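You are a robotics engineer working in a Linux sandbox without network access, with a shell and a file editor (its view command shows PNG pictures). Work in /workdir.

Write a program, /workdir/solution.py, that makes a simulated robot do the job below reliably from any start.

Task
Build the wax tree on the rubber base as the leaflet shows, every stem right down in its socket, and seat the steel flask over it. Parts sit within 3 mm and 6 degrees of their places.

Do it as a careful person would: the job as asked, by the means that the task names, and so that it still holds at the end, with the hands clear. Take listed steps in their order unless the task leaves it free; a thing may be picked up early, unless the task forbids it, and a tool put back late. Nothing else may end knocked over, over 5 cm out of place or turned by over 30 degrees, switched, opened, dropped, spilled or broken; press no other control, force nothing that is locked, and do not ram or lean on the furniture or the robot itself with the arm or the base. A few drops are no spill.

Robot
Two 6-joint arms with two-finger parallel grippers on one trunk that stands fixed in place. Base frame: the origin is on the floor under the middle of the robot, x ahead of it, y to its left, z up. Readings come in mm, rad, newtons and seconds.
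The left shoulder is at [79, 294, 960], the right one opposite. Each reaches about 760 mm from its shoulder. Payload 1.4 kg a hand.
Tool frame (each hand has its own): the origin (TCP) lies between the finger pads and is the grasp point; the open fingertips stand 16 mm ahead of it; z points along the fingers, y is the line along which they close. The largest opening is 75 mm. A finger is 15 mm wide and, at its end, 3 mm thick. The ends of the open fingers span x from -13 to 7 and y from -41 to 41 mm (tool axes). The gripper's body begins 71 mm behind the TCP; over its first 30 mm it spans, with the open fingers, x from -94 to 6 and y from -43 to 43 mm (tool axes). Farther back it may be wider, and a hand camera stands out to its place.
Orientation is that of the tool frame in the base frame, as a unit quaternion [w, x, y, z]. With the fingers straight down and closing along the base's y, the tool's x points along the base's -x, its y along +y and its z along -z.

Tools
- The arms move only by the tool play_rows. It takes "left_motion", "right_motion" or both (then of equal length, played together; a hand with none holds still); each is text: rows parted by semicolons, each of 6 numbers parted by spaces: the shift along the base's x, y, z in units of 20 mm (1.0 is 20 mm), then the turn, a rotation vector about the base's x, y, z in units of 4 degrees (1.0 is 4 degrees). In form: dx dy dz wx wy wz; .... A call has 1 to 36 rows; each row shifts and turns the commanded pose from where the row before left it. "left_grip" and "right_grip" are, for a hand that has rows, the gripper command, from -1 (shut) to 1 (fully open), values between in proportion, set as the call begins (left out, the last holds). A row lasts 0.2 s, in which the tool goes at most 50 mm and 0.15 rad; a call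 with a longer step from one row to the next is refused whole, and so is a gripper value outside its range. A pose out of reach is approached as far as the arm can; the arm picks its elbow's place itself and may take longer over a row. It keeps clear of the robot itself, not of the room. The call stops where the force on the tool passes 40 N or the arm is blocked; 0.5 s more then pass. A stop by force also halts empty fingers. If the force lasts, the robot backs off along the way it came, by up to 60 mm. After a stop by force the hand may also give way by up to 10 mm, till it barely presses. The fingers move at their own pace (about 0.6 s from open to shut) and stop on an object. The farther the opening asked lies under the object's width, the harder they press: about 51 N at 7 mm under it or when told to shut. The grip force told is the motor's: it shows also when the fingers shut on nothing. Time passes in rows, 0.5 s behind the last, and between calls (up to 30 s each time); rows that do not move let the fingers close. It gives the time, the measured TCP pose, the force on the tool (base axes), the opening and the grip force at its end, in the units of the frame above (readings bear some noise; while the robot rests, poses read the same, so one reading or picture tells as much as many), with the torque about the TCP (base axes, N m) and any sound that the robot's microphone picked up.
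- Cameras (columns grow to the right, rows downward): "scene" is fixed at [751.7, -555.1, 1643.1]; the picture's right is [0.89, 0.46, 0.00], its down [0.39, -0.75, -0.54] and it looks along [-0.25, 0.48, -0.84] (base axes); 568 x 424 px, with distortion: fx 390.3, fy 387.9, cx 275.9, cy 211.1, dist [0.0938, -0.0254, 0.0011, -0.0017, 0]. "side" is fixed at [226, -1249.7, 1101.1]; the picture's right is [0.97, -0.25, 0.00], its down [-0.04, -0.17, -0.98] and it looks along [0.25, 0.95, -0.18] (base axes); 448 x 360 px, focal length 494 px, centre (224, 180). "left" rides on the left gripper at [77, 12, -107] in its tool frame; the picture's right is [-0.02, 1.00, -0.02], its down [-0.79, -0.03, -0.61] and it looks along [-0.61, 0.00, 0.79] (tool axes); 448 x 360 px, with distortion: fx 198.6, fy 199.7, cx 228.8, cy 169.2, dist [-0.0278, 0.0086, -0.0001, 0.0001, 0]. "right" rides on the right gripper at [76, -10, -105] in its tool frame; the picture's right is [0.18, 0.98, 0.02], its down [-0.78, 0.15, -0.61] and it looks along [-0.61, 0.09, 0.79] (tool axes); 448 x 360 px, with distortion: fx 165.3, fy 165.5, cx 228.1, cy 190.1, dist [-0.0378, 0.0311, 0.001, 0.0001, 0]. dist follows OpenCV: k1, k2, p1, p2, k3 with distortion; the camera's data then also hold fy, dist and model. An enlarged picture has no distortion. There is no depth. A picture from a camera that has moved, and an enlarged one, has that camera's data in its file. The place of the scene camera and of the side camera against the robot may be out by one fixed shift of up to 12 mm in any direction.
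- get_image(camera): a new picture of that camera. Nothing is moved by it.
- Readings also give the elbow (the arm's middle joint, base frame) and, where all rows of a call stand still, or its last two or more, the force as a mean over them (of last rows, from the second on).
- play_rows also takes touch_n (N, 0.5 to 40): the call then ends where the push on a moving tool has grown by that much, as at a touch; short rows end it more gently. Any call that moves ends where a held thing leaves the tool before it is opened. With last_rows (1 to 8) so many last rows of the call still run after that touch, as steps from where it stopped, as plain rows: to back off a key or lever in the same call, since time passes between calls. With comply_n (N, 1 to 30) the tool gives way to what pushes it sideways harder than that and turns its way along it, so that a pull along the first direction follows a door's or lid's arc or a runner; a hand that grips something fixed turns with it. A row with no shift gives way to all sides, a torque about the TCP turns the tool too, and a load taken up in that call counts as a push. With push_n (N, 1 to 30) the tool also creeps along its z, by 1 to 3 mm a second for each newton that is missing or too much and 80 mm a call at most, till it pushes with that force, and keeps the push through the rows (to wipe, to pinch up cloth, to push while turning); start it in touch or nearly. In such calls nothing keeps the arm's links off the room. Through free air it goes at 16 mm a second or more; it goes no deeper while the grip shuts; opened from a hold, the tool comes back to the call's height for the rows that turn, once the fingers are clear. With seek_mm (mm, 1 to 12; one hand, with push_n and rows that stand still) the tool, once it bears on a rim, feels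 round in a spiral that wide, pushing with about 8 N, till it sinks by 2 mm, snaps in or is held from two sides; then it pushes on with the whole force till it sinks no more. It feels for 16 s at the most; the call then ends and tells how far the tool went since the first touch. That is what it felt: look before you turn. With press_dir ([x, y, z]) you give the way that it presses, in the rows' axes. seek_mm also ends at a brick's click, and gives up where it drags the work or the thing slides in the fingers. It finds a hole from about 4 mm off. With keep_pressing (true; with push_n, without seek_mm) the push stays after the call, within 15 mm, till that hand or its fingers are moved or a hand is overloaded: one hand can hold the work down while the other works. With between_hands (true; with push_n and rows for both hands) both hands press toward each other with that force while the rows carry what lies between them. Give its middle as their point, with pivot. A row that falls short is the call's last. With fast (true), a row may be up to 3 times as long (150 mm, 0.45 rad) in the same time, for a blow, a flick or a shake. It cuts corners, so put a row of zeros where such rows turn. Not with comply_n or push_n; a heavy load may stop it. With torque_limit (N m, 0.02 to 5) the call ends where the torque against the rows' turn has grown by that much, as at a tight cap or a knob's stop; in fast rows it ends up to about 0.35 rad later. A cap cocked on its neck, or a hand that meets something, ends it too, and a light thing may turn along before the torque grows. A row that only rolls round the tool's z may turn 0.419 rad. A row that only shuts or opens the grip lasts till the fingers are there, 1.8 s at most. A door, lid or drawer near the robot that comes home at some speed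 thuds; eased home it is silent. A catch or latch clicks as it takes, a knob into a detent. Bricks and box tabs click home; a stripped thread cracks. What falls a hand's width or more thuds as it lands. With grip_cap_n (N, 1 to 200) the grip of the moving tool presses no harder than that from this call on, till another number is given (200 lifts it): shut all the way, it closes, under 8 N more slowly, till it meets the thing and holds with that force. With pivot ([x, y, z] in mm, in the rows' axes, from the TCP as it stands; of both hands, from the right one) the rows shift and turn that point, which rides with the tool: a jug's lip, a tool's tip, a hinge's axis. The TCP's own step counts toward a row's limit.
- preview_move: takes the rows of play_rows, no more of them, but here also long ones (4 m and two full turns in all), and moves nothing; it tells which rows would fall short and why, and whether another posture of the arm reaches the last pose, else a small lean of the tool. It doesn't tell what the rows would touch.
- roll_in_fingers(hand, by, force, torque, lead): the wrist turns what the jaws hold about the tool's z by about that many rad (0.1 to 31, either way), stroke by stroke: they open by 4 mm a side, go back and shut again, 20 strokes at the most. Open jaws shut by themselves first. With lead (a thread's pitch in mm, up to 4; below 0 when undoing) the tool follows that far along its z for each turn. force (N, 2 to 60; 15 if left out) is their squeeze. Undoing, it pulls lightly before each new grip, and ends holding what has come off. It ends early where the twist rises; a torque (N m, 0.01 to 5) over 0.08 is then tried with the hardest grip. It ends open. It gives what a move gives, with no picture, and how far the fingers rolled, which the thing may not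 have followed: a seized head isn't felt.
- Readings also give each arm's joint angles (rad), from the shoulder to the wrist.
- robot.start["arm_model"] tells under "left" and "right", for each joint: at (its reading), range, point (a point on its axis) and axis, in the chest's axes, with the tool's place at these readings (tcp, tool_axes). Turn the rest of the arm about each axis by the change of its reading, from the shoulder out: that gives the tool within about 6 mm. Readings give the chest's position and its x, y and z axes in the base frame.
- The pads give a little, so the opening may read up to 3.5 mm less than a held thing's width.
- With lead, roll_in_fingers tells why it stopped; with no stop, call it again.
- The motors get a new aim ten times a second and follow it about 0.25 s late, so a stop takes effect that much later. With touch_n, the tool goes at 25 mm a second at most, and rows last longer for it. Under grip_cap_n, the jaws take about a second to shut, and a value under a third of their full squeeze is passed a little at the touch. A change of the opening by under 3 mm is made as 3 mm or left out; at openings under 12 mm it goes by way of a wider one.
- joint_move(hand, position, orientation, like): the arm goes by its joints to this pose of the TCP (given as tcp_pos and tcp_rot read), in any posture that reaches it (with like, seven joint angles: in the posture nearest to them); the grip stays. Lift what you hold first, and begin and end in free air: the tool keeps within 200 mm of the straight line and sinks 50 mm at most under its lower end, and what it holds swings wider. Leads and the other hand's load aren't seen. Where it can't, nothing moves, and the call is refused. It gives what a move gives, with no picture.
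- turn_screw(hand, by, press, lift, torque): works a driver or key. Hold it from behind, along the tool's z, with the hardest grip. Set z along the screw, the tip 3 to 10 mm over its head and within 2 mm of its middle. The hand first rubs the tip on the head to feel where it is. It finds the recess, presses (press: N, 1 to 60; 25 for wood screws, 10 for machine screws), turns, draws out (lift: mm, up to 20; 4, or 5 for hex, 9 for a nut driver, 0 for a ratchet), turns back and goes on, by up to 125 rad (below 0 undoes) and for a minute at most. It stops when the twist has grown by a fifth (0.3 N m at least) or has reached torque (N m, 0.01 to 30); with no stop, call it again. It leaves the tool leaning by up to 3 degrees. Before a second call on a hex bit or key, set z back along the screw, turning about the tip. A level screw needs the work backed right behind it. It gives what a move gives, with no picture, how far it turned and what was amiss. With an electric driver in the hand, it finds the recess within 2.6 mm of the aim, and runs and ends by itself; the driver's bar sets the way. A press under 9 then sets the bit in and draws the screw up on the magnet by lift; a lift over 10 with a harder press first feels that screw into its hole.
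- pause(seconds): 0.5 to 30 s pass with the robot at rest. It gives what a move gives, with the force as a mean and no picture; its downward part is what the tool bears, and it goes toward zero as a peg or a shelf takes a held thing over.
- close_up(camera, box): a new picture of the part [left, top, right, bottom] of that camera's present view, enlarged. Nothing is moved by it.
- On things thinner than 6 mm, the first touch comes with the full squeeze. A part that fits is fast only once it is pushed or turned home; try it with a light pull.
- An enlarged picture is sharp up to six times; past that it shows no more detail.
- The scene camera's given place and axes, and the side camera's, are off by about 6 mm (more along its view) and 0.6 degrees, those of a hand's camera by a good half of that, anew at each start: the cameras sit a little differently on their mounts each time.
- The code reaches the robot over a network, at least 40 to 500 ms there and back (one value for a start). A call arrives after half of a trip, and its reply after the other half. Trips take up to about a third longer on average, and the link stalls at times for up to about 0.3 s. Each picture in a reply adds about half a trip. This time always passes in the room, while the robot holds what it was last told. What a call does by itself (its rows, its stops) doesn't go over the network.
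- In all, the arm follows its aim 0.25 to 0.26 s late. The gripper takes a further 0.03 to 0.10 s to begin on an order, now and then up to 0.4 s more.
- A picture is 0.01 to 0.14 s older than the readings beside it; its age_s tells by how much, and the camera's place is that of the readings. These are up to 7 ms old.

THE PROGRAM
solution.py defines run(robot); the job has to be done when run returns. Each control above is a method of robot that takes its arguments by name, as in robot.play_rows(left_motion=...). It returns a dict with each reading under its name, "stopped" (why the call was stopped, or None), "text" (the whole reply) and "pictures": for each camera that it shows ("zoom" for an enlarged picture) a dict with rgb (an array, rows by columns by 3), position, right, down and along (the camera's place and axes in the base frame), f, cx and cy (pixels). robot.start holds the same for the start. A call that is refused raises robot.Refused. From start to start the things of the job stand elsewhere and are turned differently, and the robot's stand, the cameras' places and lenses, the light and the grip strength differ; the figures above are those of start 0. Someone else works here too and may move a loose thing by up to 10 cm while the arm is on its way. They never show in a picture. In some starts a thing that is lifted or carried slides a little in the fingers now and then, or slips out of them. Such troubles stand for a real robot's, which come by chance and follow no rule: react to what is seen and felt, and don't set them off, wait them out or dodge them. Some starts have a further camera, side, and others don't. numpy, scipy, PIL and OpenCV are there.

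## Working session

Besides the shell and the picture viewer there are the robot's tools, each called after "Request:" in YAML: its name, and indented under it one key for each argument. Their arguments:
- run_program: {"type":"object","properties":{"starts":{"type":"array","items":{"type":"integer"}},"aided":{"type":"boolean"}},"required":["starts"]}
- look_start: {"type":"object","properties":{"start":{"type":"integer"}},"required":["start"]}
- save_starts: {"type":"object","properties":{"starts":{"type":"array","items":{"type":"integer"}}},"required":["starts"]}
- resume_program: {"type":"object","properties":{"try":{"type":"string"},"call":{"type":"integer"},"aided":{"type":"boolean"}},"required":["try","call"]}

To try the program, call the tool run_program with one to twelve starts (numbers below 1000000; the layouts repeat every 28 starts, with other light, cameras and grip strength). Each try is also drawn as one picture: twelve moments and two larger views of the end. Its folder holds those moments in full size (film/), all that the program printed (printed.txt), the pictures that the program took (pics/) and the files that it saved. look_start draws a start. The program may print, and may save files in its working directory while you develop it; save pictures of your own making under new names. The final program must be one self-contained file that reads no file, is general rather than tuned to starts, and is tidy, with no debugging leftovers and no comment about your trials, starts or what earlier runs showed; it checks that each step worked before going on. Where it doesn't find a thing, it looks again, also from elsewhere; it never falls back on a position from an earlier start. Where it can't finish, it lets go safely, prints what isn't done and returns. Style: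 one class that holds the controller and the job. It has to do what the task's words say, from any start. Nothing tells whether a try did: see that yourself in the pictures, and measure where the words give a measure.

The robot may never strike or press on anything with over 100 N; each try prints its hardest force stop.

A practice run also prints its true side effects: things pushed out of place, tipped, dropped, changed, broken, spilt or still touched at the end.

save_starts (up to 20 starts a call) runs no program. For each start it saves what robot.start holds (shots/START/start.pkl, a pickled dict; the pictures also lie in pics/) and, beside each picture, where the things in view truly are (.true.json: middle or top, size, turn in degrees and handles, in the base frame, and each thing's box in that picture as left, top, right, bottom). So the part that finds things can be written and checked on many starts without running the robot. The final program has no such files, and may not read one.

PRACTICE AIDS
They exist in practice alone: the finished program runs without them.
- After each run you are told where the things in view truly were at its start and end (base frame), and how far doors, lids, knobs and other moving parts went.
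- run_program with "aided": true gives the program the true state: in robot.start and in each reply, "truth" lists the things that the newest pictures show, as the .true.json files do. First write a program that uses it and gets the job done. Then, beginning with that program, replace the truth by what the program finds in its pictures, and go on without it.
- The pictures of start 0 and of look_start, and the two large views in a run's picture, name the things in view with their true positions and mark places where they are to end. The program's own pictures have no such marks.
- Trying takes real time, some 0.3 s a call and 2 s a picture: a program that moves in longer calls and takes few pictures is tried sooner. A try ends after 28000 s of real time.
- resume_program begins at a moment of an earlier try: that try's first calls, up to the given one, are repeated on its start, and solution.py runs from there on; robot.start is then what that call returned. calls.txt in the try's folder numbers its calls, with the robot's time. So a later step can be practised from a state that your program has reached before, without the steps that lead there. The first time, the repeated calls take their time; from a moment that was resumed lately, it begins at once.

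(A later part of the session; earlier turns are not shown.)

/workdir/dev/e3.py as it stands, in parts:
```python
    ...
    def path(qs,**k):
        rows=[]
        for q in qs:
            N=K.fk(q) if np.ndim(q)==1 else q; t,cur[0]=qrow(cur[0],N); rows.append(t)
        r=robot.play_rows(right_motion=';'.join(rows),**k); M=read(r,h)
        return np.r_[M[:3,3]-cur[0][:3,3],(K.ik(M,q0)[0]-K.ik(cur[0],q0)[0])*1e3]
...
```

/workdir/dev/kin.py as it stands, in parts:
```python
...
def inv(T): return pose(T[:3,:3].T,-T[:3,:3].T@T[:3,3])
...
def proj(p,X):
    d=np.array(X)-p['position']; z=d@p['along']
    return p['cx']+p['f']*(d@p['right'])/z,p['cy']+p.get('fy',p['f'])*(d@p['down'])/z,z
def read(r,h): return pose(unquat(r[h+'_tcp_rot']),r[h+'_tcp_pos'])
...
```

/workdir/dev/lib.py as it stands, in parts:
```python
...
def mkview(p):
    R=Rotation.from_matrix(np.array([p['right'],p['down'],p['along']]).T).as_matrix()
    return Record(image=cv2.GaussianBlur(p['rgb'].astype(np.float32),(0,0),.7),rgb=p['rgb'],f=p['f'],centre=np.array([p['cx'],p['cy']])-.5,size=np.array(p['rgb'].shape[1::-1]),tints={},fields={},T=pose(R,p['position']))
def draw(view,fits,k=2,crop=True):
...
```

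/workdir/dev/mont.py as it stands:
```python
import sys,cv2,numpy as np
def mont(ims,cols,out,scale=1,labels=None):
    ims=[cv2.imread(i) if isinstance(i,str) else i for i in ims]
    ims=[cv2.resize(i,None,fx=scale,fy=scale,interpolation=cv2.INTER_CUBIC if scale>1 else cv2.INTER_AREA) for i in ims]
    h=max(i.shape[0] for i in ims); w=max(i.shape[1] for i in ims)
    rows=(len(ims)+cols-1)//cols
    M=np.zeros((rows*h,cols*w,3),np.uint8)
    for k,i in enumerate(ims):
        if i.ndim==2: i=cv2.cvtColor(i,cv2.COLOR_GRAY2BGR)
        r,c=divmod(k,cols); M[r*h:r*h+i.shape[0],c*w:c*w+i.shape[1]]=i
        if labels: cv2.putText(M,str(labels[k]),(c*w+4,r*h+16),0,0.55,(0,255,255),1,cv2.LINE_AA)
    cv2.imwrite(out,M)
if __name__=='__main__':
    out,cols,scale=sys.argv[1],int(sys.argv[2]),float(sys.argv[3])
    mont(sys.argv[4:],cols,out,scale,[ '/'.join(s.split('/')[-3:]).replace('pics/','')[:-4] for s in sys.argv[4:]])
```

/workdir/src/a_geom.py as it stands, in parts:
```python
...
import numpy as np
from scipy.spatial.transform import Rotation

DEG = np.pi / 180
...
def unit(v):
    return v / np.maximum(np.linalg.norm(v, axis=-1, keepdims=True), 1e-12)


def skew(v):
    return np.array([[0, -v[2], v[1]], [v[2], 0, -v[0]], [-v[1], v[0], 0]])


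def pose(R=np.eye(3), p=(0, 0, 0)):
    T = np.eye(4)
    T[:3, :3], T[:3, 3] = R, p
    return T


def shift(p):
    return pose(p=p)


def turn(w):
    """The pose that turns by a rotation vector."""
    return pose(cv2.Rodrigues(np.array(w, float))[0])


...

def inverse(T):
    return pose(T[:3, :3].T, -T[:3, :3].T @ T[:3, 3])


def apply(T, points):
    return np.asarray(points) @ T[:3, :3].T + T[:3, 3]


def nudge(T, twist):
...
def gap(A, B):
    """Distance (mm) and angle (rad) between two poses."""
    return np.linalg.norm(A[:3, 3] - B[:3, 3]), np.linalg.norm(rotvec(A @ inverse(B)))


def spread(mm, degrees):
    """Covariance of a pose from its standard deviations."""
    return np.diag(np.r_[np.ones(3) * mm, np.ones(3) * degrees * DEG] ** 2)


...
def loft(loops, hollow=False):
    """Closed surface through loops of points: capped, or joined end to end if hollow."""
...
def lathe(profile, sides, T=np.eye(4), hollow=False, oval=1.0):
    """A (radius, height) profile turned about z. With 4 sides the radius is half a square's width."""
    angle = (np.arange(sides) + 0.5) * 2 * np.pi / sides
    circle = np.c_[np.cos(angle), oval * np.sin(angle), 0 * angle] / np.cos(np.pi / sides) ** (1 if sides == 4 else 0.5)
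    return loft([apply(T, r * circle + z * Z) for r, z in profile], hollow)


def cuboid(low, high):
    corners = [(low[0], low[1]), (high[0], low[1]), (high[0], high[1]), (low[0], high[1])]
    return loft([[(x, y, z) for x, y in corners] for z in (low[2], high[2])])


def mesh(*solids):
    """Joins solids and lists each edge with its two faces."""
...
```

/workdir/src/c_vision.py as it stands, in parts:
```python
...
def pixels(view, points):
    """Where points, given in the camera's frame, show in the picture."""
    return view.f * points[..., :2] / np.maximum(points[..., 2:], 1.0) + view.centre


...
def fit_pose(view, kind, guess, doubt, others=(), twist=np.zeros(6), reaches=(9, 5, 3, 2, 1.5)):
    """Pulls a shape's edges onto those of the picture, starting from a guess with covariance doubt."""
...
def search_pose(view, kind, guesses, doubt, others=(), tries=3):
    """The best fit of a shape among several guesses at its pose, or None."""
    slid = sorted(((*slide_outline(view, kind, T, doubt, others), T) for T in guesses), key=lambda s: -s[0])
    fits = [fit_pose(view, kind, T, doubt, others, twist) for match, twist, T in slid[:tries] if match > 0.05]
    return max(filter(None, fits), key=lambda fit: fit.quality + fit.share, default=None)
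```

View /workdir/v/a.png

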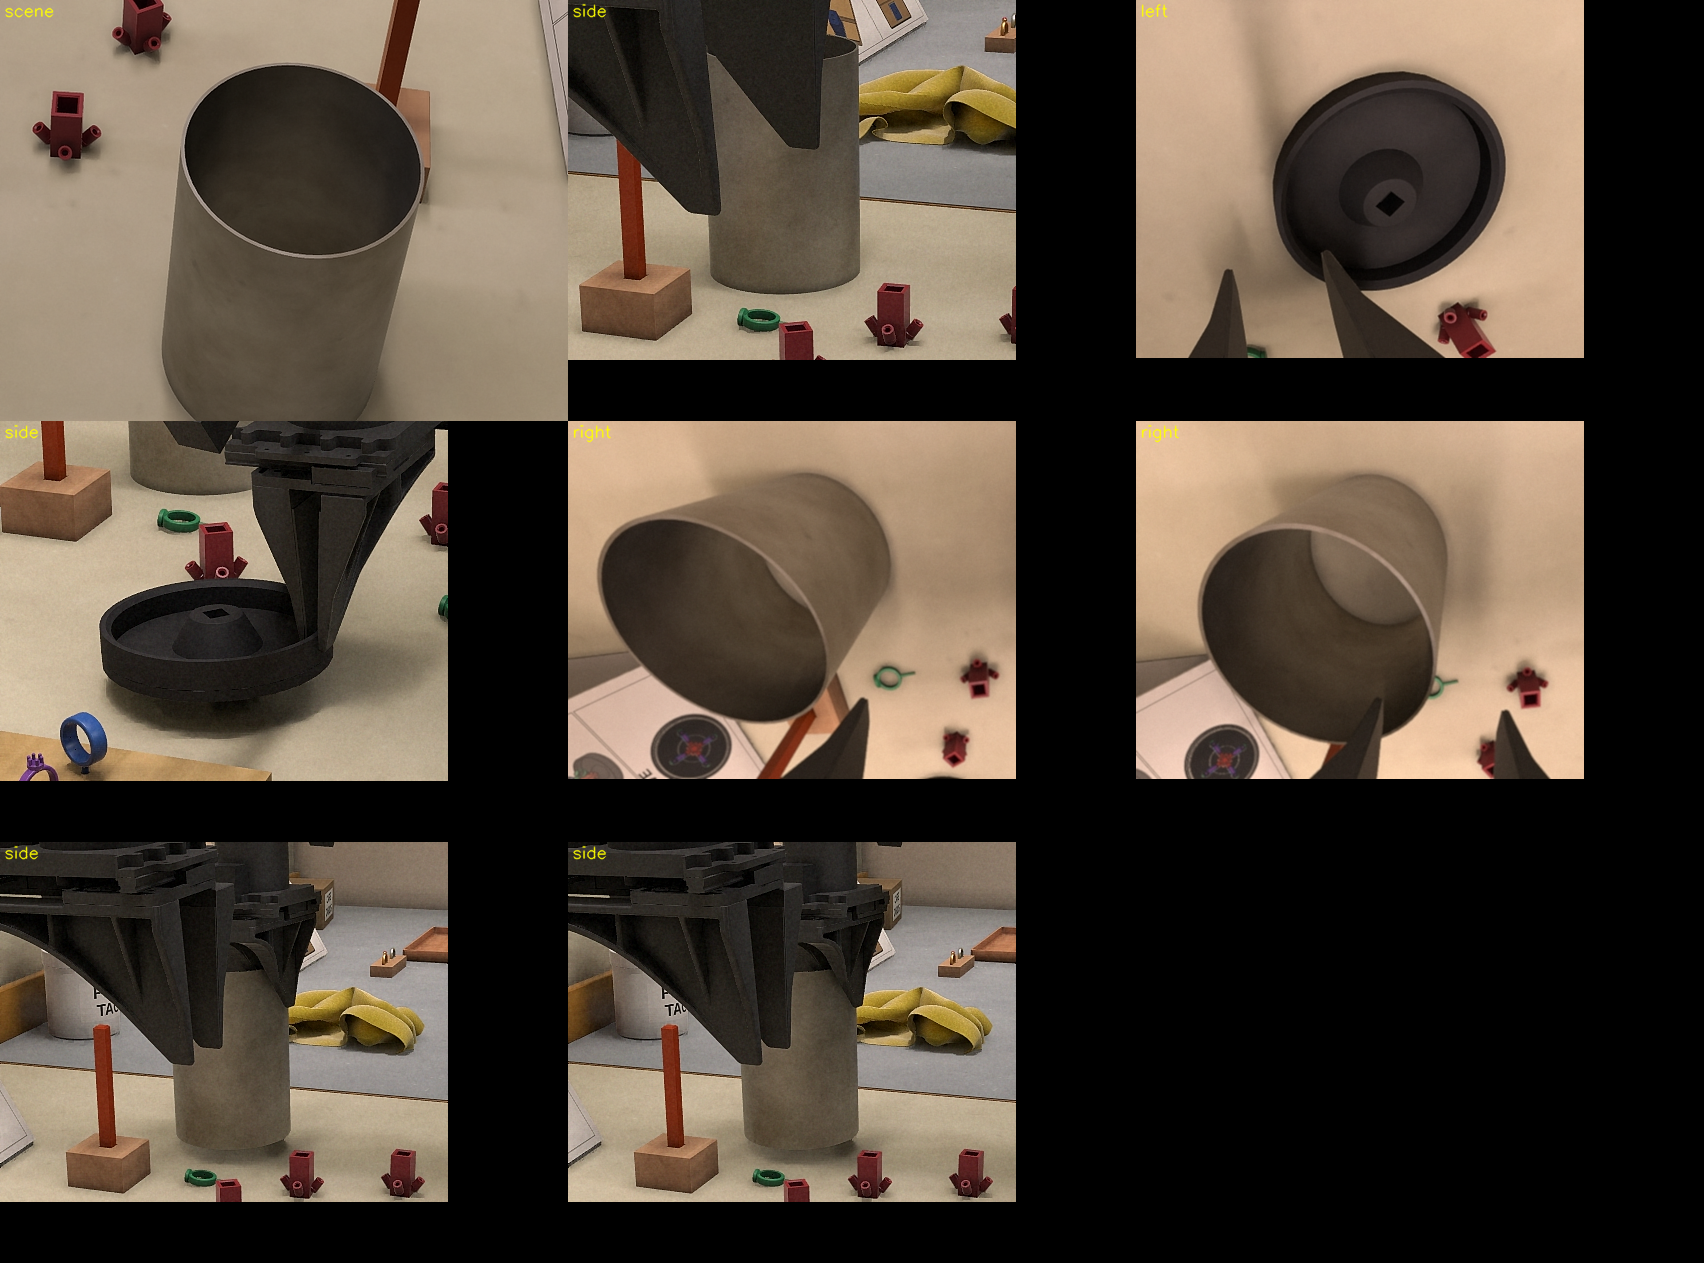

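```bash
cd /workdir
cat dev/gfit.py | head -60; python3 - <<'E'
import pickle,numpy as np,sys
sys.path.insert(0,'dev')
from kin import proj
S,L=pickle.load(open('data/g4.pkl','rb'))
for cam,t,r,p in L[:60:6]:
    if t is None: continue
    print(cam,np.round(proj(S['pictures'][cam],t['centre']) if cam in('scene','side') else 0),np.round(proj(p,t['centre'])),p['rgb'].shape,p['f'])
E
```

```text
exec(open('/workdir/dev/lib.py').read())
import inspect
name=sys.argv[1]; fixed=dict(a.split('=') for a in sys.argv[2:])
fn,colour,key={'signet':(signet,'green','signet'),'wide':(wide,'blue','wide'),'solitaire':(solitaire,'purple','soli'),'hub':(hub,'red','wax sprue hub'),'base':(base,'black','rubber'),'sprue':(sprue,'red','square')}[name]
P={k:float(fixed.get(k,v.default)) for k,v in inspect.signature(fn).parameters.items()}; P0=dict(P); free=[k for k in P if k not in fixed]
kind=Record(shape=fn(**P),colour=colour); items=[]
t0=time.time()
for s in(4,9):
    S,log=pickle.load(open(f'data/g{s}.pkl','rb'))
    for i,(c,t,r,p) in enumerate(log):
        if t is None or not t['name'].startswith(key) or 'wide' in c: continue
        v=mkview(p); off={'signet':5,'wide':6.5,'solitaire':4,'hub':-17,'base':-11,'sprue':-60.5}[name]
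        ce=np.array(t['centre']); 
        if name=='base' and s==4 and c in('left','right'): ce=np.array([491,-17,745.])
        W=[shift(ce)@turn(t['yaw']*DEG*Z)@turn(a*DEG*X)@shift(off*Z) for a in((84,-84) if name=='signet' else(0,))]
        hand=c in('left','right')
        f=search_pose(v,kind,[inverse(v.T)@w for w in W],spread(12,4 if hand else 2))
        if f and f.quality<.8: f=fit_pose(v,kind,f.T,spread(12,4 if hand else 2))
        items.append([f'{s}:{i}',v,f,hand,(s,c),np.linalg.norm(W[0][:3,3]-v.T[:3,3])])
print('time',(time.time()-t0)/len(items))
for it in range(8):
    H=np.eye(len(free))/1.**2; b=np.array([P0[k]-P[k] for k in free])*0
    D=np.array([(fn(**{**P,k:P[k]+.01}).points-kind.shape.points)/.01 for k in free])
    for m in items:
        if m[2] is None: continue
        T=m[2].T.copy(); C=spread(10,4)
        if not m[3]:
            T[:3,3]=unit(T[:3,3])*(m[5]+{(4,'scene'):6.4,(4,'side'):9.4,(9,'scene'):6.2,(9,'side'):12.6}[m[4]]); d=T[:3,:3].T@unit(T[:3,3]); C[:3,:3]-=99*np.outer(d,d)
        v=m[1]; f=m[2]=fit_pose(v,kind,T,C,reaches=(5,3,3) if it<4 else (3,2,1.5))
        if f is None or f.quality<(.5 if it<4 else .78): continue
        e=f.edge; d=e.share*D[:,e.ends[:,0]]+(1-e.share)*D[:,e.ends[:,1]]
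        A=np.einsum('kni,ni->nk',d,f.slope[:,:3]); B=f.slope; w=f.weight[:,None]
        Bi=np.linalg.inv(B.T@(w*B)+np.diag([1e-3]*3+[1]*3+[16])); A2=A-B@Bi@(B.T@(w*A))
        H+=A.T@(w*A2); b+=A2.T@(f.weight*f.miss)
    for k,x in zip(free,np.linalg.solve(H,b)): P[k]+=x
    kind.shape=fn(**P)
sd=dict(zip(free,np.sqrt(np.diag(np.linalg.inv(H)))))
print(', '.join(f'{k}={v:.2f}({sd.get(k,0):.2f})' for k,v in P.items()))
print(' q',np.array([m[2].quality if m[2] else 0 for m in items]),'bias',np.mean([m[2].bias for m in items if m[2]]))
for g in sorted({m[4] for m in items if not m[3]}): print('  ',g,np.array([np.linalg.norm(m[2].T[:3,3])-m[5] for m in items if m[4]==g and m[2]]).round(1),end='')
print()
sel=[m for m in items if m[3]][1::2][:4]+[m for m in items if not m[3]][:2]
mont([draw(m[1],[m[2]]) for m in sel],6,f'v/fit_{name}.png',1,[m[0] for m in sel])
side [109. 275. 756.] [227. 182. 756.] (360, 448, 3) 2954.1
side [ 230.  217. 1093.] [ 227.  184. 1093.] (360, 448, 3) 2967.3
side [200. 230. 939.] [228. 182. 939.] (360, 448, 3) 2967.3
side [ 198.  210. 1067.] [ 226.  182. 1067.] (360, 448, 3) 2954.1
side [173. 223. 978.] [226. 181. 978.] (360, 448, 3) 2954.1
right 0 [225. 184. 186.] (358, 448, 3) 396.1
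right 0 [225. 184. 205.] (358, 448, 3) 395.7
right 0 [280. 206. 186.] (358, 448, 3) 1083.0
left 0 [231. 225. 197.] (358, 448, 3) 1293.8
```

```bash
cd /workdir && python3 dev/mont.py v/a.png 4 0.75 $(for s in 1 2 3 5 6 7 8 10 11 12 13 15 17 21 24 27; do echo shots/$s/pics/000_scene.png; done)
```

```text
(no output)
```

View /workdir/v/a.png

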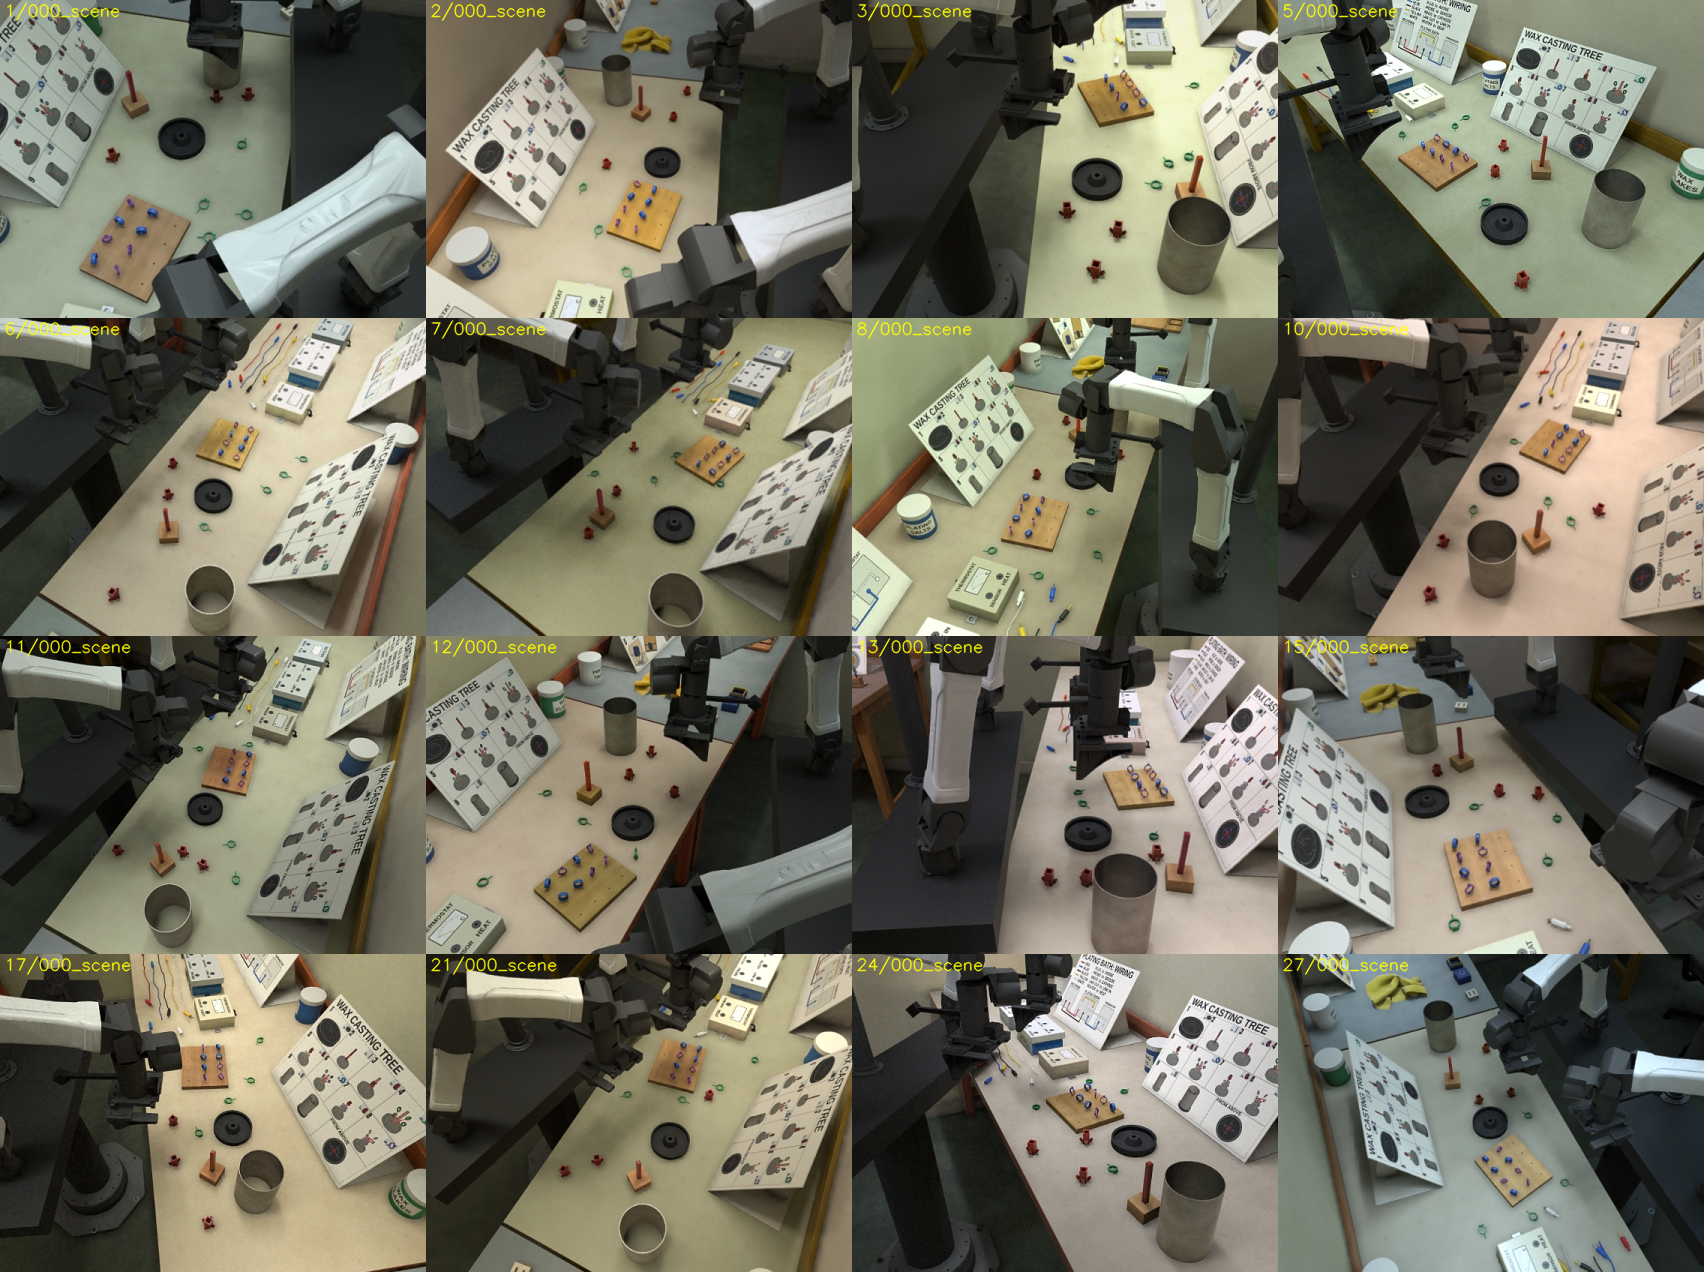

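```bash
cd /workdir && cat > dev/flfit.py <<'E'
exec(open('/workdir/dev/lib.py').read())
S,L=pickle.load(open('data/fl20.pkl','rb'))
def flask(ro=50,ri=48,h=140): return mesh(lathe([(ro,0),(ro,h),(ri,h),(ri,0)],64,hollow=True))
V=[mkview(L[i][1]) for i in(0,1,4,5)]
for h in(130,135,140,145,150):
    kind=Record(shape=flask(h=h),colour='steel'); F=[]
    for v in V:
        f=search_pose(v,kind,[inverse(v.T)@shift([564+a,-220+b,739]) for a in(-15,0,15) for b in(-15,0,15)],spread(15,3)); f=fit_pose(v,kind,f.T,spread(15,3)); F.append(f)
        print(h,(v.T@f.T)[:3,3],(v.T@f.T)[:3,2],round(f.quality,2),round(np.sqrt(np.mean(f.miss[f.good]**2)),2))
    if h==140: mont([draw(v,[f]) for v,f in zip(V,F)],4,'v/a.png',1.3)
E
export OMP_NUM_THREADS=1 OPENBLAS_NUM_THREADS=1; python3 dev/flfit.py
```

```text
130 [ 561.36 -221.17  761.12] [0. 0. 1.] 0.89 0.24
130 [ 569.73 -217.56  743.12] [ 0.01 -0.01  1.  ] 0.63 0.41
130 [ 555.86 -226.09  756.43] [0.06 0.06 1.  ] 0.5 0.54
130 [ 561.6  -229.04  755.86] [0.03 0.06 1.  ] 0.52 0.48
135 [ 561.69 -223.75  755.21] [-0.    0.02  1.  ] 0.8 0.41
135 [ 572.19 -221.88  741.36] [ 0.01 -0.01  1.  ] 0.65 0.41
135 [ 557.31 -225.34  750.75] [0.05 0.05 1.  ] 0.59 0.51
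135 [ 560.96 -227.43  750.63] [0.03 0.04 1.  ] 0.59 0.49
140 [ 561.35 -221.52  751.46] [0. 0. 1.] 0.93 0.23
140 [ 568.67 -215.65  744.14] [ 0. -0.  1.] 0.66 0.41
140 [ 558.66 -223.92  745.31] [0.04 0.04 1.  ] 0.67 0.47
140 [ 560.94 -227.2   748.53] [0.03 0.03 1.  ] 0.81 0.36
145 [ 561.41 -221.89  746.72] [-0.  0.  1.] 0.96 0.25
145 [ 578.63 -235.23  735.29] [ 0.02 -0.02  1.  ] 0.65 0.45
145 [ 558.91 -222.17  740.35] [0.03 0.02 1.  ] 0.8 0.48
145 [ 561.12 -226.64  743.39] [0.03 0.02 1.  ] 0.74 0.31
150 [ 561.41 -221.26  741.24] [-0.  0.  1.] 0.99 0.22
150 [ 567.77 -214.11  745.39] [-0.    0.01  1.  ] 0.73 0.43
150 [ 560.1  -221.11  735.05] [0.03 0.02 1.  ] 0.82 0.34
150 [ 561.43 -226.04  738.24] [0.02 0.02 1.  ] 0.83 0.31
```

```bash
cd /workdir && python3 - <<'E'
import re
s=open('src/a_geom.py').read()
s=s.replace('''def inverse(T):
    return pose(T[:3, :3].T, -T[:3, :3].T @ T[:3, 3])


def apply(T, points):
    return np.asarray(points) @ T[:3, :3].T + T[:3, 3]
''','''def inverse(T):
    return np.linalg.inv(T)


def apply(T, points):
    """Points moved by one pose, or by each of several poses."""
    return np.asarray(points) @ np.swapaxes(T[..., :3, :3], -1, -2) + (T[:3, 3] if T.ndim == 2 else T[:, None, :3, 3])
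''')
s+='''

def studs(shape, spacing):
    """Points spread evenly over a shape's surface."""
    points = [shape.points]
    for corners in shape.points[shape.faces]:
        n = int(np.ptp(corners, axis=0).max() / spacing * 1.5) + 1
        points.append(np.array([(i, j, n - i - j) for i in range(n + 1) for j in range(n + 1 - i)]) @ corners / n)
    points = np.vstack(points)
    points = points[np.argsort(-np.linalg.norm(points - shape.middle, axis=1))]
    tree, keep = KDTree(points), np.ones(len(points), bool)
    for i, point in enumerate(points):
        if keep[i]:
            keep[tree.query_ball_point(point, 0.8 * spacing)] = False
            keep[i] = True
    return points[keep]


'''
s=s.replace('from scipy.spatial.transform','from scipy.spatial import KDTree\nfrom scipy.spatial.transform').replace('\n\n\n\ndef studs','\n\n\ndef studs')
open('src/a_geom.py','w').write(s)
E
cat > src/b_kinds.py <<'E'
# ---------------------------------------------------------------- the parts (mm)

SOCKETS = [turn(k * 90 * DEG * Z) @ shift([15.11, 0, 13.64]) @ turn(35 * DEG * Y) for k in range(4)]
SOCKET_DEPTH = 8.0
HUB_HEIGHT = 34.0
BASE_HEIGHT = 22.0


def pinches(places, width, spots, cost=0.0, rough=False):
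    """Grips that close along the y of each place, coming from all round it.

    spots lists where on the pads (x, z) the place may lie, and at what cost. A rough grip
    is good for fetching a thing but not for fitting it.
    """
    return [(place @ turn(angle * DEG * Y) @ turn(flip * Z) @ shift([-x, 0, -z]), width, cost + extra, rough)
            for place in places for angle in range(0, 360, 10) for flip in (0, np.pi) for x, z, extra in spots]


def define(name, colour, solids, spacing, folds, grips, rests):
    """A kind of part. folds is its symmetry about z; rests are the poses in which it may lie on the bench."""
    shape = mesh(*solids)
    T, width, cost, rough = map(np.array, zip(*grips))
    return Record(name=name, colour=colour, shape=shape, studs=studs(shape, spacing), rests=rests,
                  twins=np.array([turn(2 * np.pi * k / folds * Z) for k in range(folds)]),
                  grips=Record(T=T, width=width, cost=cost, rough=rough))


def define_ring(name, colour, radius, width, rounding, length, head=(), head_width=0.0):
    """A ring pattern: its middle is the origin, its stem points down z, and y goes through its hole."""
    corners = [(radius - rounding, 1), (8.65 + rounding, 1), (8.65 + rounding, -1), (radius - rounding, -1)]
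    profile = [(r + rounding * np.cos(angle), side * (width / 2 - rounding) + rounding * np.sin(angle))
               for k, (r, side) in enumerate(corners) for angle in (k + np.arange(4) / 3) * 90 * DEG]
    solids = [lathe(profile, 32, turn(90 * DEG * X), hollow=True), *head,
              lathe([(1.17, -length), (1.47, 0.3 - length), (1.47, 1 - radius)], 12)]
    tips = [(-1.5, 12.5, 0.2), (1.5, 13, 0.2), (4.5, 13.3, 0.4), (0, 9, 0)]
    grips = (pinches([pose()], max(width, head_width), [(0, 11, 0), (0, 15, 0.3), (3, 18, 0.8), (-3, 18, 0.8), (3, 21, 1.5)])
             + pinches([turn(a * DEG * Y) for a in (-24, -12, 0, 12, 24)], 2 * radius, tips, 1.0))
    lean = max(head_width - width, 0) / 4 / radius
    rests = [shift((width / 2 + radius * lean) * Z) @ turn((90 * DEG - lean) * X), shift((length + 7) * Z)]
    kind = define(name, colour, solids, 3, 2, grips, rests)
    kind.tip = -length * Z
    return kind


SIGNET = define_ring("signet ring", "green", 11.45, 6.1, 0.9, 24.1, head_width=10.8, head=[
    lathe([(6.45, 10.27), (6.95, 10.77), (6.95, 12.95), (6.45, 13.45)], 20, oval=0.777)])
BAND = define_ring("wide band", "blue", 10.93, 7.9, 0.7, 23.7)
SOLITAIRE = define_ring("solitaire", "purple", 10.35, 3.95, 0.6, 22.5, head_width=6.7, head=[
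    lathe([(2.95, 10.3), (3.35, 10.7), (3.35, 11.9)], 12),
    *[lathe([(0.65, 11.4), (0.65, 14.6)], 6, turn(k * 60 * DEG * Z) @ shift(2.6 * X)) for k in range(6)]])
HUB = define("hub", "red",
             [lathe([(8.05, 0), (8.05, HUB_HEIGHT), (6.0, HUB_HEIGHT), (5.15, 33.15), (5.15, 0)], 4, hollow=True),
              *[lathe([(3.57, -11), (3.57, 0), (2.45, 0), (1.6, -0.85), (1.6, -8)], 16, T) for T in SOCKETS]], 3.5, 4,
             pinches([shift(27 * Z), shift(27 * Z) @ turn(90 * DEG * Z)], 16.1, [(1, 9, 0)]), [pose()])
SPRUE = define("sprue", "red", [lathe([(3.5, 0), (4.95, 1.45), (4.95, 119.55), (3.5, 121)], 4)], 5, 4,
               [grip for z, cost in ((60, 0), (85, 0.3), (110, 0.8))
                for grip in pinches([shift(z * Z), shift(z * Z) @ turn(90 * DEG * Z)], 9.9, [(-2, 3, 0)], cost)],
               [shift(8 * Z)])
BASE = define("base", "black",
              [lathe([(56, 0.8), (56, 19.8), (53, 19.8), (50.5, 17.3), (50.5, 6.2), (22, 6.2), (13.1, BASE_HEIGHT)], 64),
               lathe([(4.85, BASE_HEIGHT - 1), (4.85, BASE_HEIGHT + 0.02)], 4)], 7, 4,
              pinches([turn(a * DEG * Z) @ shift([0, 53.2, 16.5]) for a in range(0, 360, 15)], 5.5, [(1, 9, 0)]), [pose()])
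FLASK = define("flask", "steel", [lathe([(50, 0), (50, 150), (48, 150), (48, 0)], 64, hollow=True)], 10, 24,
               pinches([turn(a * DEG * Z) @ shift([0, 49, 140]) for a in range(0, 360, 15)], 4, [(-1, 5, 0)]), [pose()])

FINGER = np.array([(-71, -94, 26), (-66, -94.7, 26), (-52, -58.3, 25.5), (-25, -34.8, 13.7), (-10.2, -22.7, 7.7),
                   (14, -4.5, 3.2), (16, -2, 2.7)])  # at each z: the least x and the thickness


def fingers(width):
    """The two fingers at an opening, in the tool's frame."""
    hollows = (4.8, 4.8, 2.5, 1.3, 0, 0, 0)
    return mesh(*[loft([[(x, side * (width / 2 + y), z) for x, y in ((7, inner), (7, outer), (least, outer), (least, inner))]
                        for (z, least, outer), inner in zip(FINGER, hollows)]) for side in (1, -1)])


E
cat > src/d_arm.py <<'E'
# ---------------------------------------------------------------- the arms
# Joints are counted here as: heading, three pitches (down is positive), swing, roll; all 0 with the arm stretched ahead.

AXES = np.array([Z, Y, Y, Y, Z, X])
PALM = np.array([(-94, -43, -101), (6, 43, -71)])
PALM_SHAPE = mesh(cuboid(*PALM))
PALM_STUDS = studs(PALM_SHAPE, 22)
FINGER_STUDS = np.vstack([points[(points[:, 2] > low) & (points[:, 2] <= high)] for points, low, high in
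                          ((studs(fingers(20), 5), -2, 17), (studs(fingers(20), 10), -30, -2), (studs(fingers(20), 20), -72, -30))])


def describe_arm(name, start):
    """An arm's link lengths, joint limits and bulk, from the robot's own data."""
    model, moving = start["arm_model"][name], [0, 1, 3, 4, 5, 6]
    chest = start["chest position"][2] * Z
    points, axes = np.array(model["point"])[moving] + chest, unit(np.array(model["axis"])[moving])
    tool = pose(Rotation.from_matrix(np.transpose(model["tool_axes"])).as_matrix(), model["tcp"] + chest)
    wrist = points[5] + axes[5] * (axes[5] @ (points[4] - points[5]))
    foot = np.r_[points[0, :2], points[1, 2]]
    arm = Record(name=name, foot=foot, wrist=apply(inverse(tool), wrist),
                 lengths=np.linalg.norm(np.diff([foot, *points[1:4], wrist], axis=0), axis=1))
    arm.flange = turn(90 * DEG * Y) @ shift(-arm.wrist)
    q = joints(arm, tool)
    sign = np.sign(np.einsum("kij,kj,ki->k", links(arm, q)[:6, :3, :3], AXES, axes))
    arm.limits = np.sort(q + sign * (np.array(model["range"]).T - model["at"])[:, moving], axis=0)
    arm.mount = inverse(tool_pose(start, name)) @ camera_pose(start["pictures"][name])
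    camera = apply(arm.mount, -16 * Z)
    balls = ([(1, x * X, 45) for x in np.linspace(0, arm.lengths[1], 6)]
             + [(2, k * arm.lengths[2] * X + (1 - k) * 55 * Z, 36) for k in np.linspace(0, 1, 8)]
             + [(3, arm.lengths[3] * k * X + z * Z, 36) for k, z in ((0.5, 0), (1, 0), (1, 50))]
             + [(6, np.array([-44, 0, -125]), 33), (6, camera, 20)]
             + [(6, camera * [k, k, 1], 10) for k in (0, 0.2, 0.4, 0.6, 0.8)])
    arm.ball_links, arm.ball_points, arm.ball_radii = map(np.array, zip(*balls))
    return arm


def tool_pose(reply, name):
    return pose(Rotation.from_quat(np.roll(reply[f"{name}_tcp_rot"], -1)).as_matrix(), reply[f"{name}_tcp_pos"])


def camera_pose(picture):
    axes = np.transpose([picture["right"], picture["down"], picture["along"]])
    return pose(Rotation.from_matrix(axes).as_matrix(), picture["position"])


def links(arm, q):
    """The frames of the six joints and of the tool, for one posture or for many."""
    T, frames = np.eye(4), []
    for k, offset in enumerate([arm.foot, *np.outer(arm.lengths, X), 0 * X]):
        K, angle = np.pad(skew(AXES[k]), (0, 1)), q[..., k, None, None]
        T = T @ (shift(offset) + np.sin(angle) * K + (1 - np.cos(angle)) * (K @ K))
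        frames.append(T)
    return np.stack(frames + [T @ arm.flange], axis=-3)


def tool_at(arm, q):
    return links(arm, q)[..., 6, :, :]


def tool_motion(arm, q):
    """How the tool is nudged by each joint."""
    frames = links(arm, q)
    frames = inverse(frames[6]) @ frames[:6]
    axes = np.einsum("kij,kj->ki", frames[:, :3, :3], AXES)
    return np.c_[np.cross(frames[:, :3, 3], axes), axes].T


def bend(arm, out, up, pitch):
    """The three pitch joints that bring the fourth joint so far out and up from the shoulder."""
    upper, lower = arm.lengths[1:3]
    cosine = (out ** 2 + up ** 2 - upper ** 2 - lower ** 2) / (2 * upper * lower)
    elbow = np.arccos(np.clip(cosine, -1, 1)) - np.maximum(cosine - 1, 0)
    shoulder = np.arctan2(-up, out) - np.arctan2(lower * np.sin(elbow), upper + lower * np.cos(elbow))
    return shoulder, elbow, pitch - shoulder - elbow


def joints(arm, T):
    """The posture for one tool pose or for many. Out of reach, it lies outside the joints' limits."""
    x, y, z = np.moveaxis(T[..., :3, :3] @ arm.wrist + T[..., :3, 3] - arm.foot, -1, 0)
    heading = np.arctan2(y, x)
    c, s = np.cos(heading)[..., None], np.sin(heading)[..., None]
    ahead, aside, above = c * T[..., 0, :3] + s * T[..., 1, :3], c * T[..., 1, :3] - s * T[..., 0, :3], T[..., 2, :3]
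    pitch = np.arctan2(-above[..., 2], ahead[..., 2])
    top = np.sin(pitch)[..., None] * ahead + np.cos(pitch)[..., None] * above
    pitches = bend(arm, np.hypot(x, y) - arm.lengths[0] - arm.lengths[3] * np.cos(pitch), z + arm.lengths[3] * np.sin(pitch), pitch)
    return np.stack([heading, *pitches, np.arcsin(np.clip(aside[..., 2], -1, 1)), np.arctan2(top[..., 1], -top[..., 0])], axis=-1)


def leeway(arm, q):
    """How far (rad) a posture keeps from the joints' limits, from a stretched elbow and from a folded wrist."""
    return np.minimum(q - arm.limits[0] - [0, 0, 0.12, 0, 0.25, 0], arm.limits[1] - q - [0, 0, 0.3, 0, 0.25, 0]).min(-1)


def bulk(arm, q, narrow, wide):
    """The room that an arm takes in each of several postures while its fingers move between two openings."""
    frames = links(arm, np.atleast_2d(q))
    carriers = frames[:, arm.ball_links]
    balls = np.einsum("nkij,kj->nki", carriers[..., :3, :3], arm.ball_points) + carriers[..., :3, 3]
    narrow, wide = (np.broadcast_to(width, len(frames))[:, None] for width in (narrow, wide))
    return Record(T=frames[:, 6], balls=balls, radii=arm.ball_radii, narrow=narrow, wide=wide)


def hand_studs(body):
    """Points on the fingers and the palm."""
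    side = np.r_[np.sign(FINGER_STUDS[:, 1]), np.zeros(len(PALM_STUDS))]
    return apply(body.T, np.vstack([FINGER_STUDS, PALM_STUDS]) + (side * (body.wide / 2 - 10))[..., None] * Y)


def box_distance(dx, dy, dz):
    outside = np.sqrt(np.maximum(dx, 0) ** 2 + np.maximum(dy, 0) ** 2 + np.maximum(dz, 0) ** 2)
    return outside + np.minimum(np.maximum(np.maximum(dx, dy), dz), 0)


def hand_distance(body, points, which=slice(None)):
    """Distance of each point from the fingers and the palm, for each posture."""
    x, y, z = np.moveaxis(apply(inverse(body.T[which]), points), -1, 0)
    y, least, thickness = np.abs(y), np.interp(z, FINGER[:, 0], FINGER[:, 1]), np.interp(z, FINGER[:, 0], FINGER[:, 2])
    finger = box_distance(np.maximum(0.77 * (least - x), x - 7),
                          np.maximum(body.narrow[which] / 2 - y, y - body.wide[which] / 2 - thickness), np.maximum(z - 16, -71 - z))
    return np.minimum(finger, box_distance(*[np.maximum(low - v, v - high) for v, low, high in zip((x, y, z), *PALM)]))


def arm_distance(body, points):
    """Distance of the arm's links and of its camera from the nearest of some points, for each posture."""
    return (KDTree(points).query(body.balls, distance_upper_bound=120)[0] - body.radii).min(1)


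E
cat > dev/lib.py <<'E'
import sys,pickle,time,os; sys.path.insert(0,'/workdir/dev')
from mont import mont
for f in('a_geom','b_kinds','c_vision','d_arm'): exec(compile(open(f'/workdir/src/{f}.py').read(),f,'exec'))
np.set_printoptions(precision=2,suppress=True,linewidth=200)
def mkview(p):
    return Record(image=cv2.GaussianBlur(p['rgb'].astype(np.float32),(0,0),.7),rgb=p['rgb'],f=p['f'],centre=np.array([p['cx'],p['cy']])-.5,size=np.array(p['rgb'].shape[1::-1]),tints={},fields={},T=camera_pose(p))
def draw(view,fits,k=2,crop=True):
    im=cv2.resize((255*(view.rgb[...,::-1]/255)**.75).astype(np.uint8),None,fx=k,fy=k,interpolation=cv2.INTER_CUBIC); U=[]
    for f in fits:
        if f is None: continue
        uv=pixels(view,apply(f.T,f.edge.local)); U.append(uv)
        for p,g,o in zip(uv,f.good,f.edge.outline): cv2.circle(im,tuple(np.round((p+.5)*k-.5).astype(int).tolist()),1,((0,255,255) if o else (255,255,0)) if g else (255,0,255),-1)
    if crop and U:
        U=np.vstack(U)*k; c=(U.min(0)+U.max(0))/2; r=(U.max(0)-U.min(0)).max()/2+12
        im=cv2.resize(cv2.getRectSubPix(im,(int(2*r),)*2,tuple(map(float,c))),(300,300),interpolation=cv2.INTER_AREA)
    return im
E
cat > dev/t1.py <<'E'
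import time; t0=time.time()
exec(open('/workdir/dev/lib.py').read())
print(time.time()-t0,[(k.name,len(k.studs),len(k.grips.T)) for k in(SIGNET,BAND,SOLITAIRE,HUB,SPRUE,BASE,FLASK)],len(FINGER_STUDS),len(PALM_STUDS))
ims=[]
for s,c in((20,'side'),(13,'scene'),(3,'side'),(8,'scene')):
    S=pickle.load(open(f'shots/{s}/start.pkl','rb')); v=mkview(S['pictures'][c]); im=draw(v,[],2)
    for h in('left','right'):
        a=describe_arm(h,S); T=tool_pose(S,h); q=joints(a,T)
        if s==20: print(a.foot,a.lengths,a.wrist,a.limits,q,gap(tool_at(a,q),T),a.mount[:3,3])
        b=bulk(a,q,75,75)
        for p,r in zip(apply(inverse(v.T),b.balls[0]),b.radii): cv2.circle(im,tuple((pixels(v,p)*2).astype(int).tolist()),int(2*r*v.f/p[2]),(0,255,0))
        for p in apply(inverse(v.T),hand_studs(b)[0]): cv2.circle(im,tuple((pixels(v,p)*2).astype(int).tolist()),1,(0,255,255))
    ims.append(im)
Q=np.random.uniform(*a.limits,(1000,6)); Q[:,0]*=.5; print(np.mean(np.abs(joints(a,tool_at(a,Q))-Q).max(1)<1e-6))
mont(ims,2,'v/a.png',.65)
E
python3 dev/t1.py
```

```text
0.5517034530639648 [('signet ring', 167, 1800), ('wide band', 148, 1800), ('solitaire', 76, 1800), ('hub', 386, 144), ('sprue', 230, 432), ('base', 658, 1728), ('flask', 701, 1728)] 168 62
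[ 60. 300. 960.] [ 20.03 264.01 252.27  74.02] [ -43.97    0.06 -166.23] [[-3.02 -3.11 -0.2  -1.3  -1.54 -2.06]
 [ 2.58  0.49  2.81  1.78  1.54  2.06]] [-0.25 -1.38  1.47  1.48 -0.01 -0.25] (np.float64(1.1368683772161603e-13), np.float64(1.138440616326102e-16)) [  89.09    2.84 -109.91]
[  60. -300.  960.] [ 19.99 264.04 252.2   73.99] [ -43.97    0.   -166.27] [[-2.58 -3.11 -0.21 -1.3  -1.54 -2.06]
 [ 3.02  0.49  2.81  1.78  1.54  2.06]] [-0.45 -1.46  1.57  1.47 -0.01 -0.45] (np.float64(1.2710574864626038e-13), np.float64(1.7911875395839964e-16)) [  87.47   -6.36 -107.87]
0.725
```

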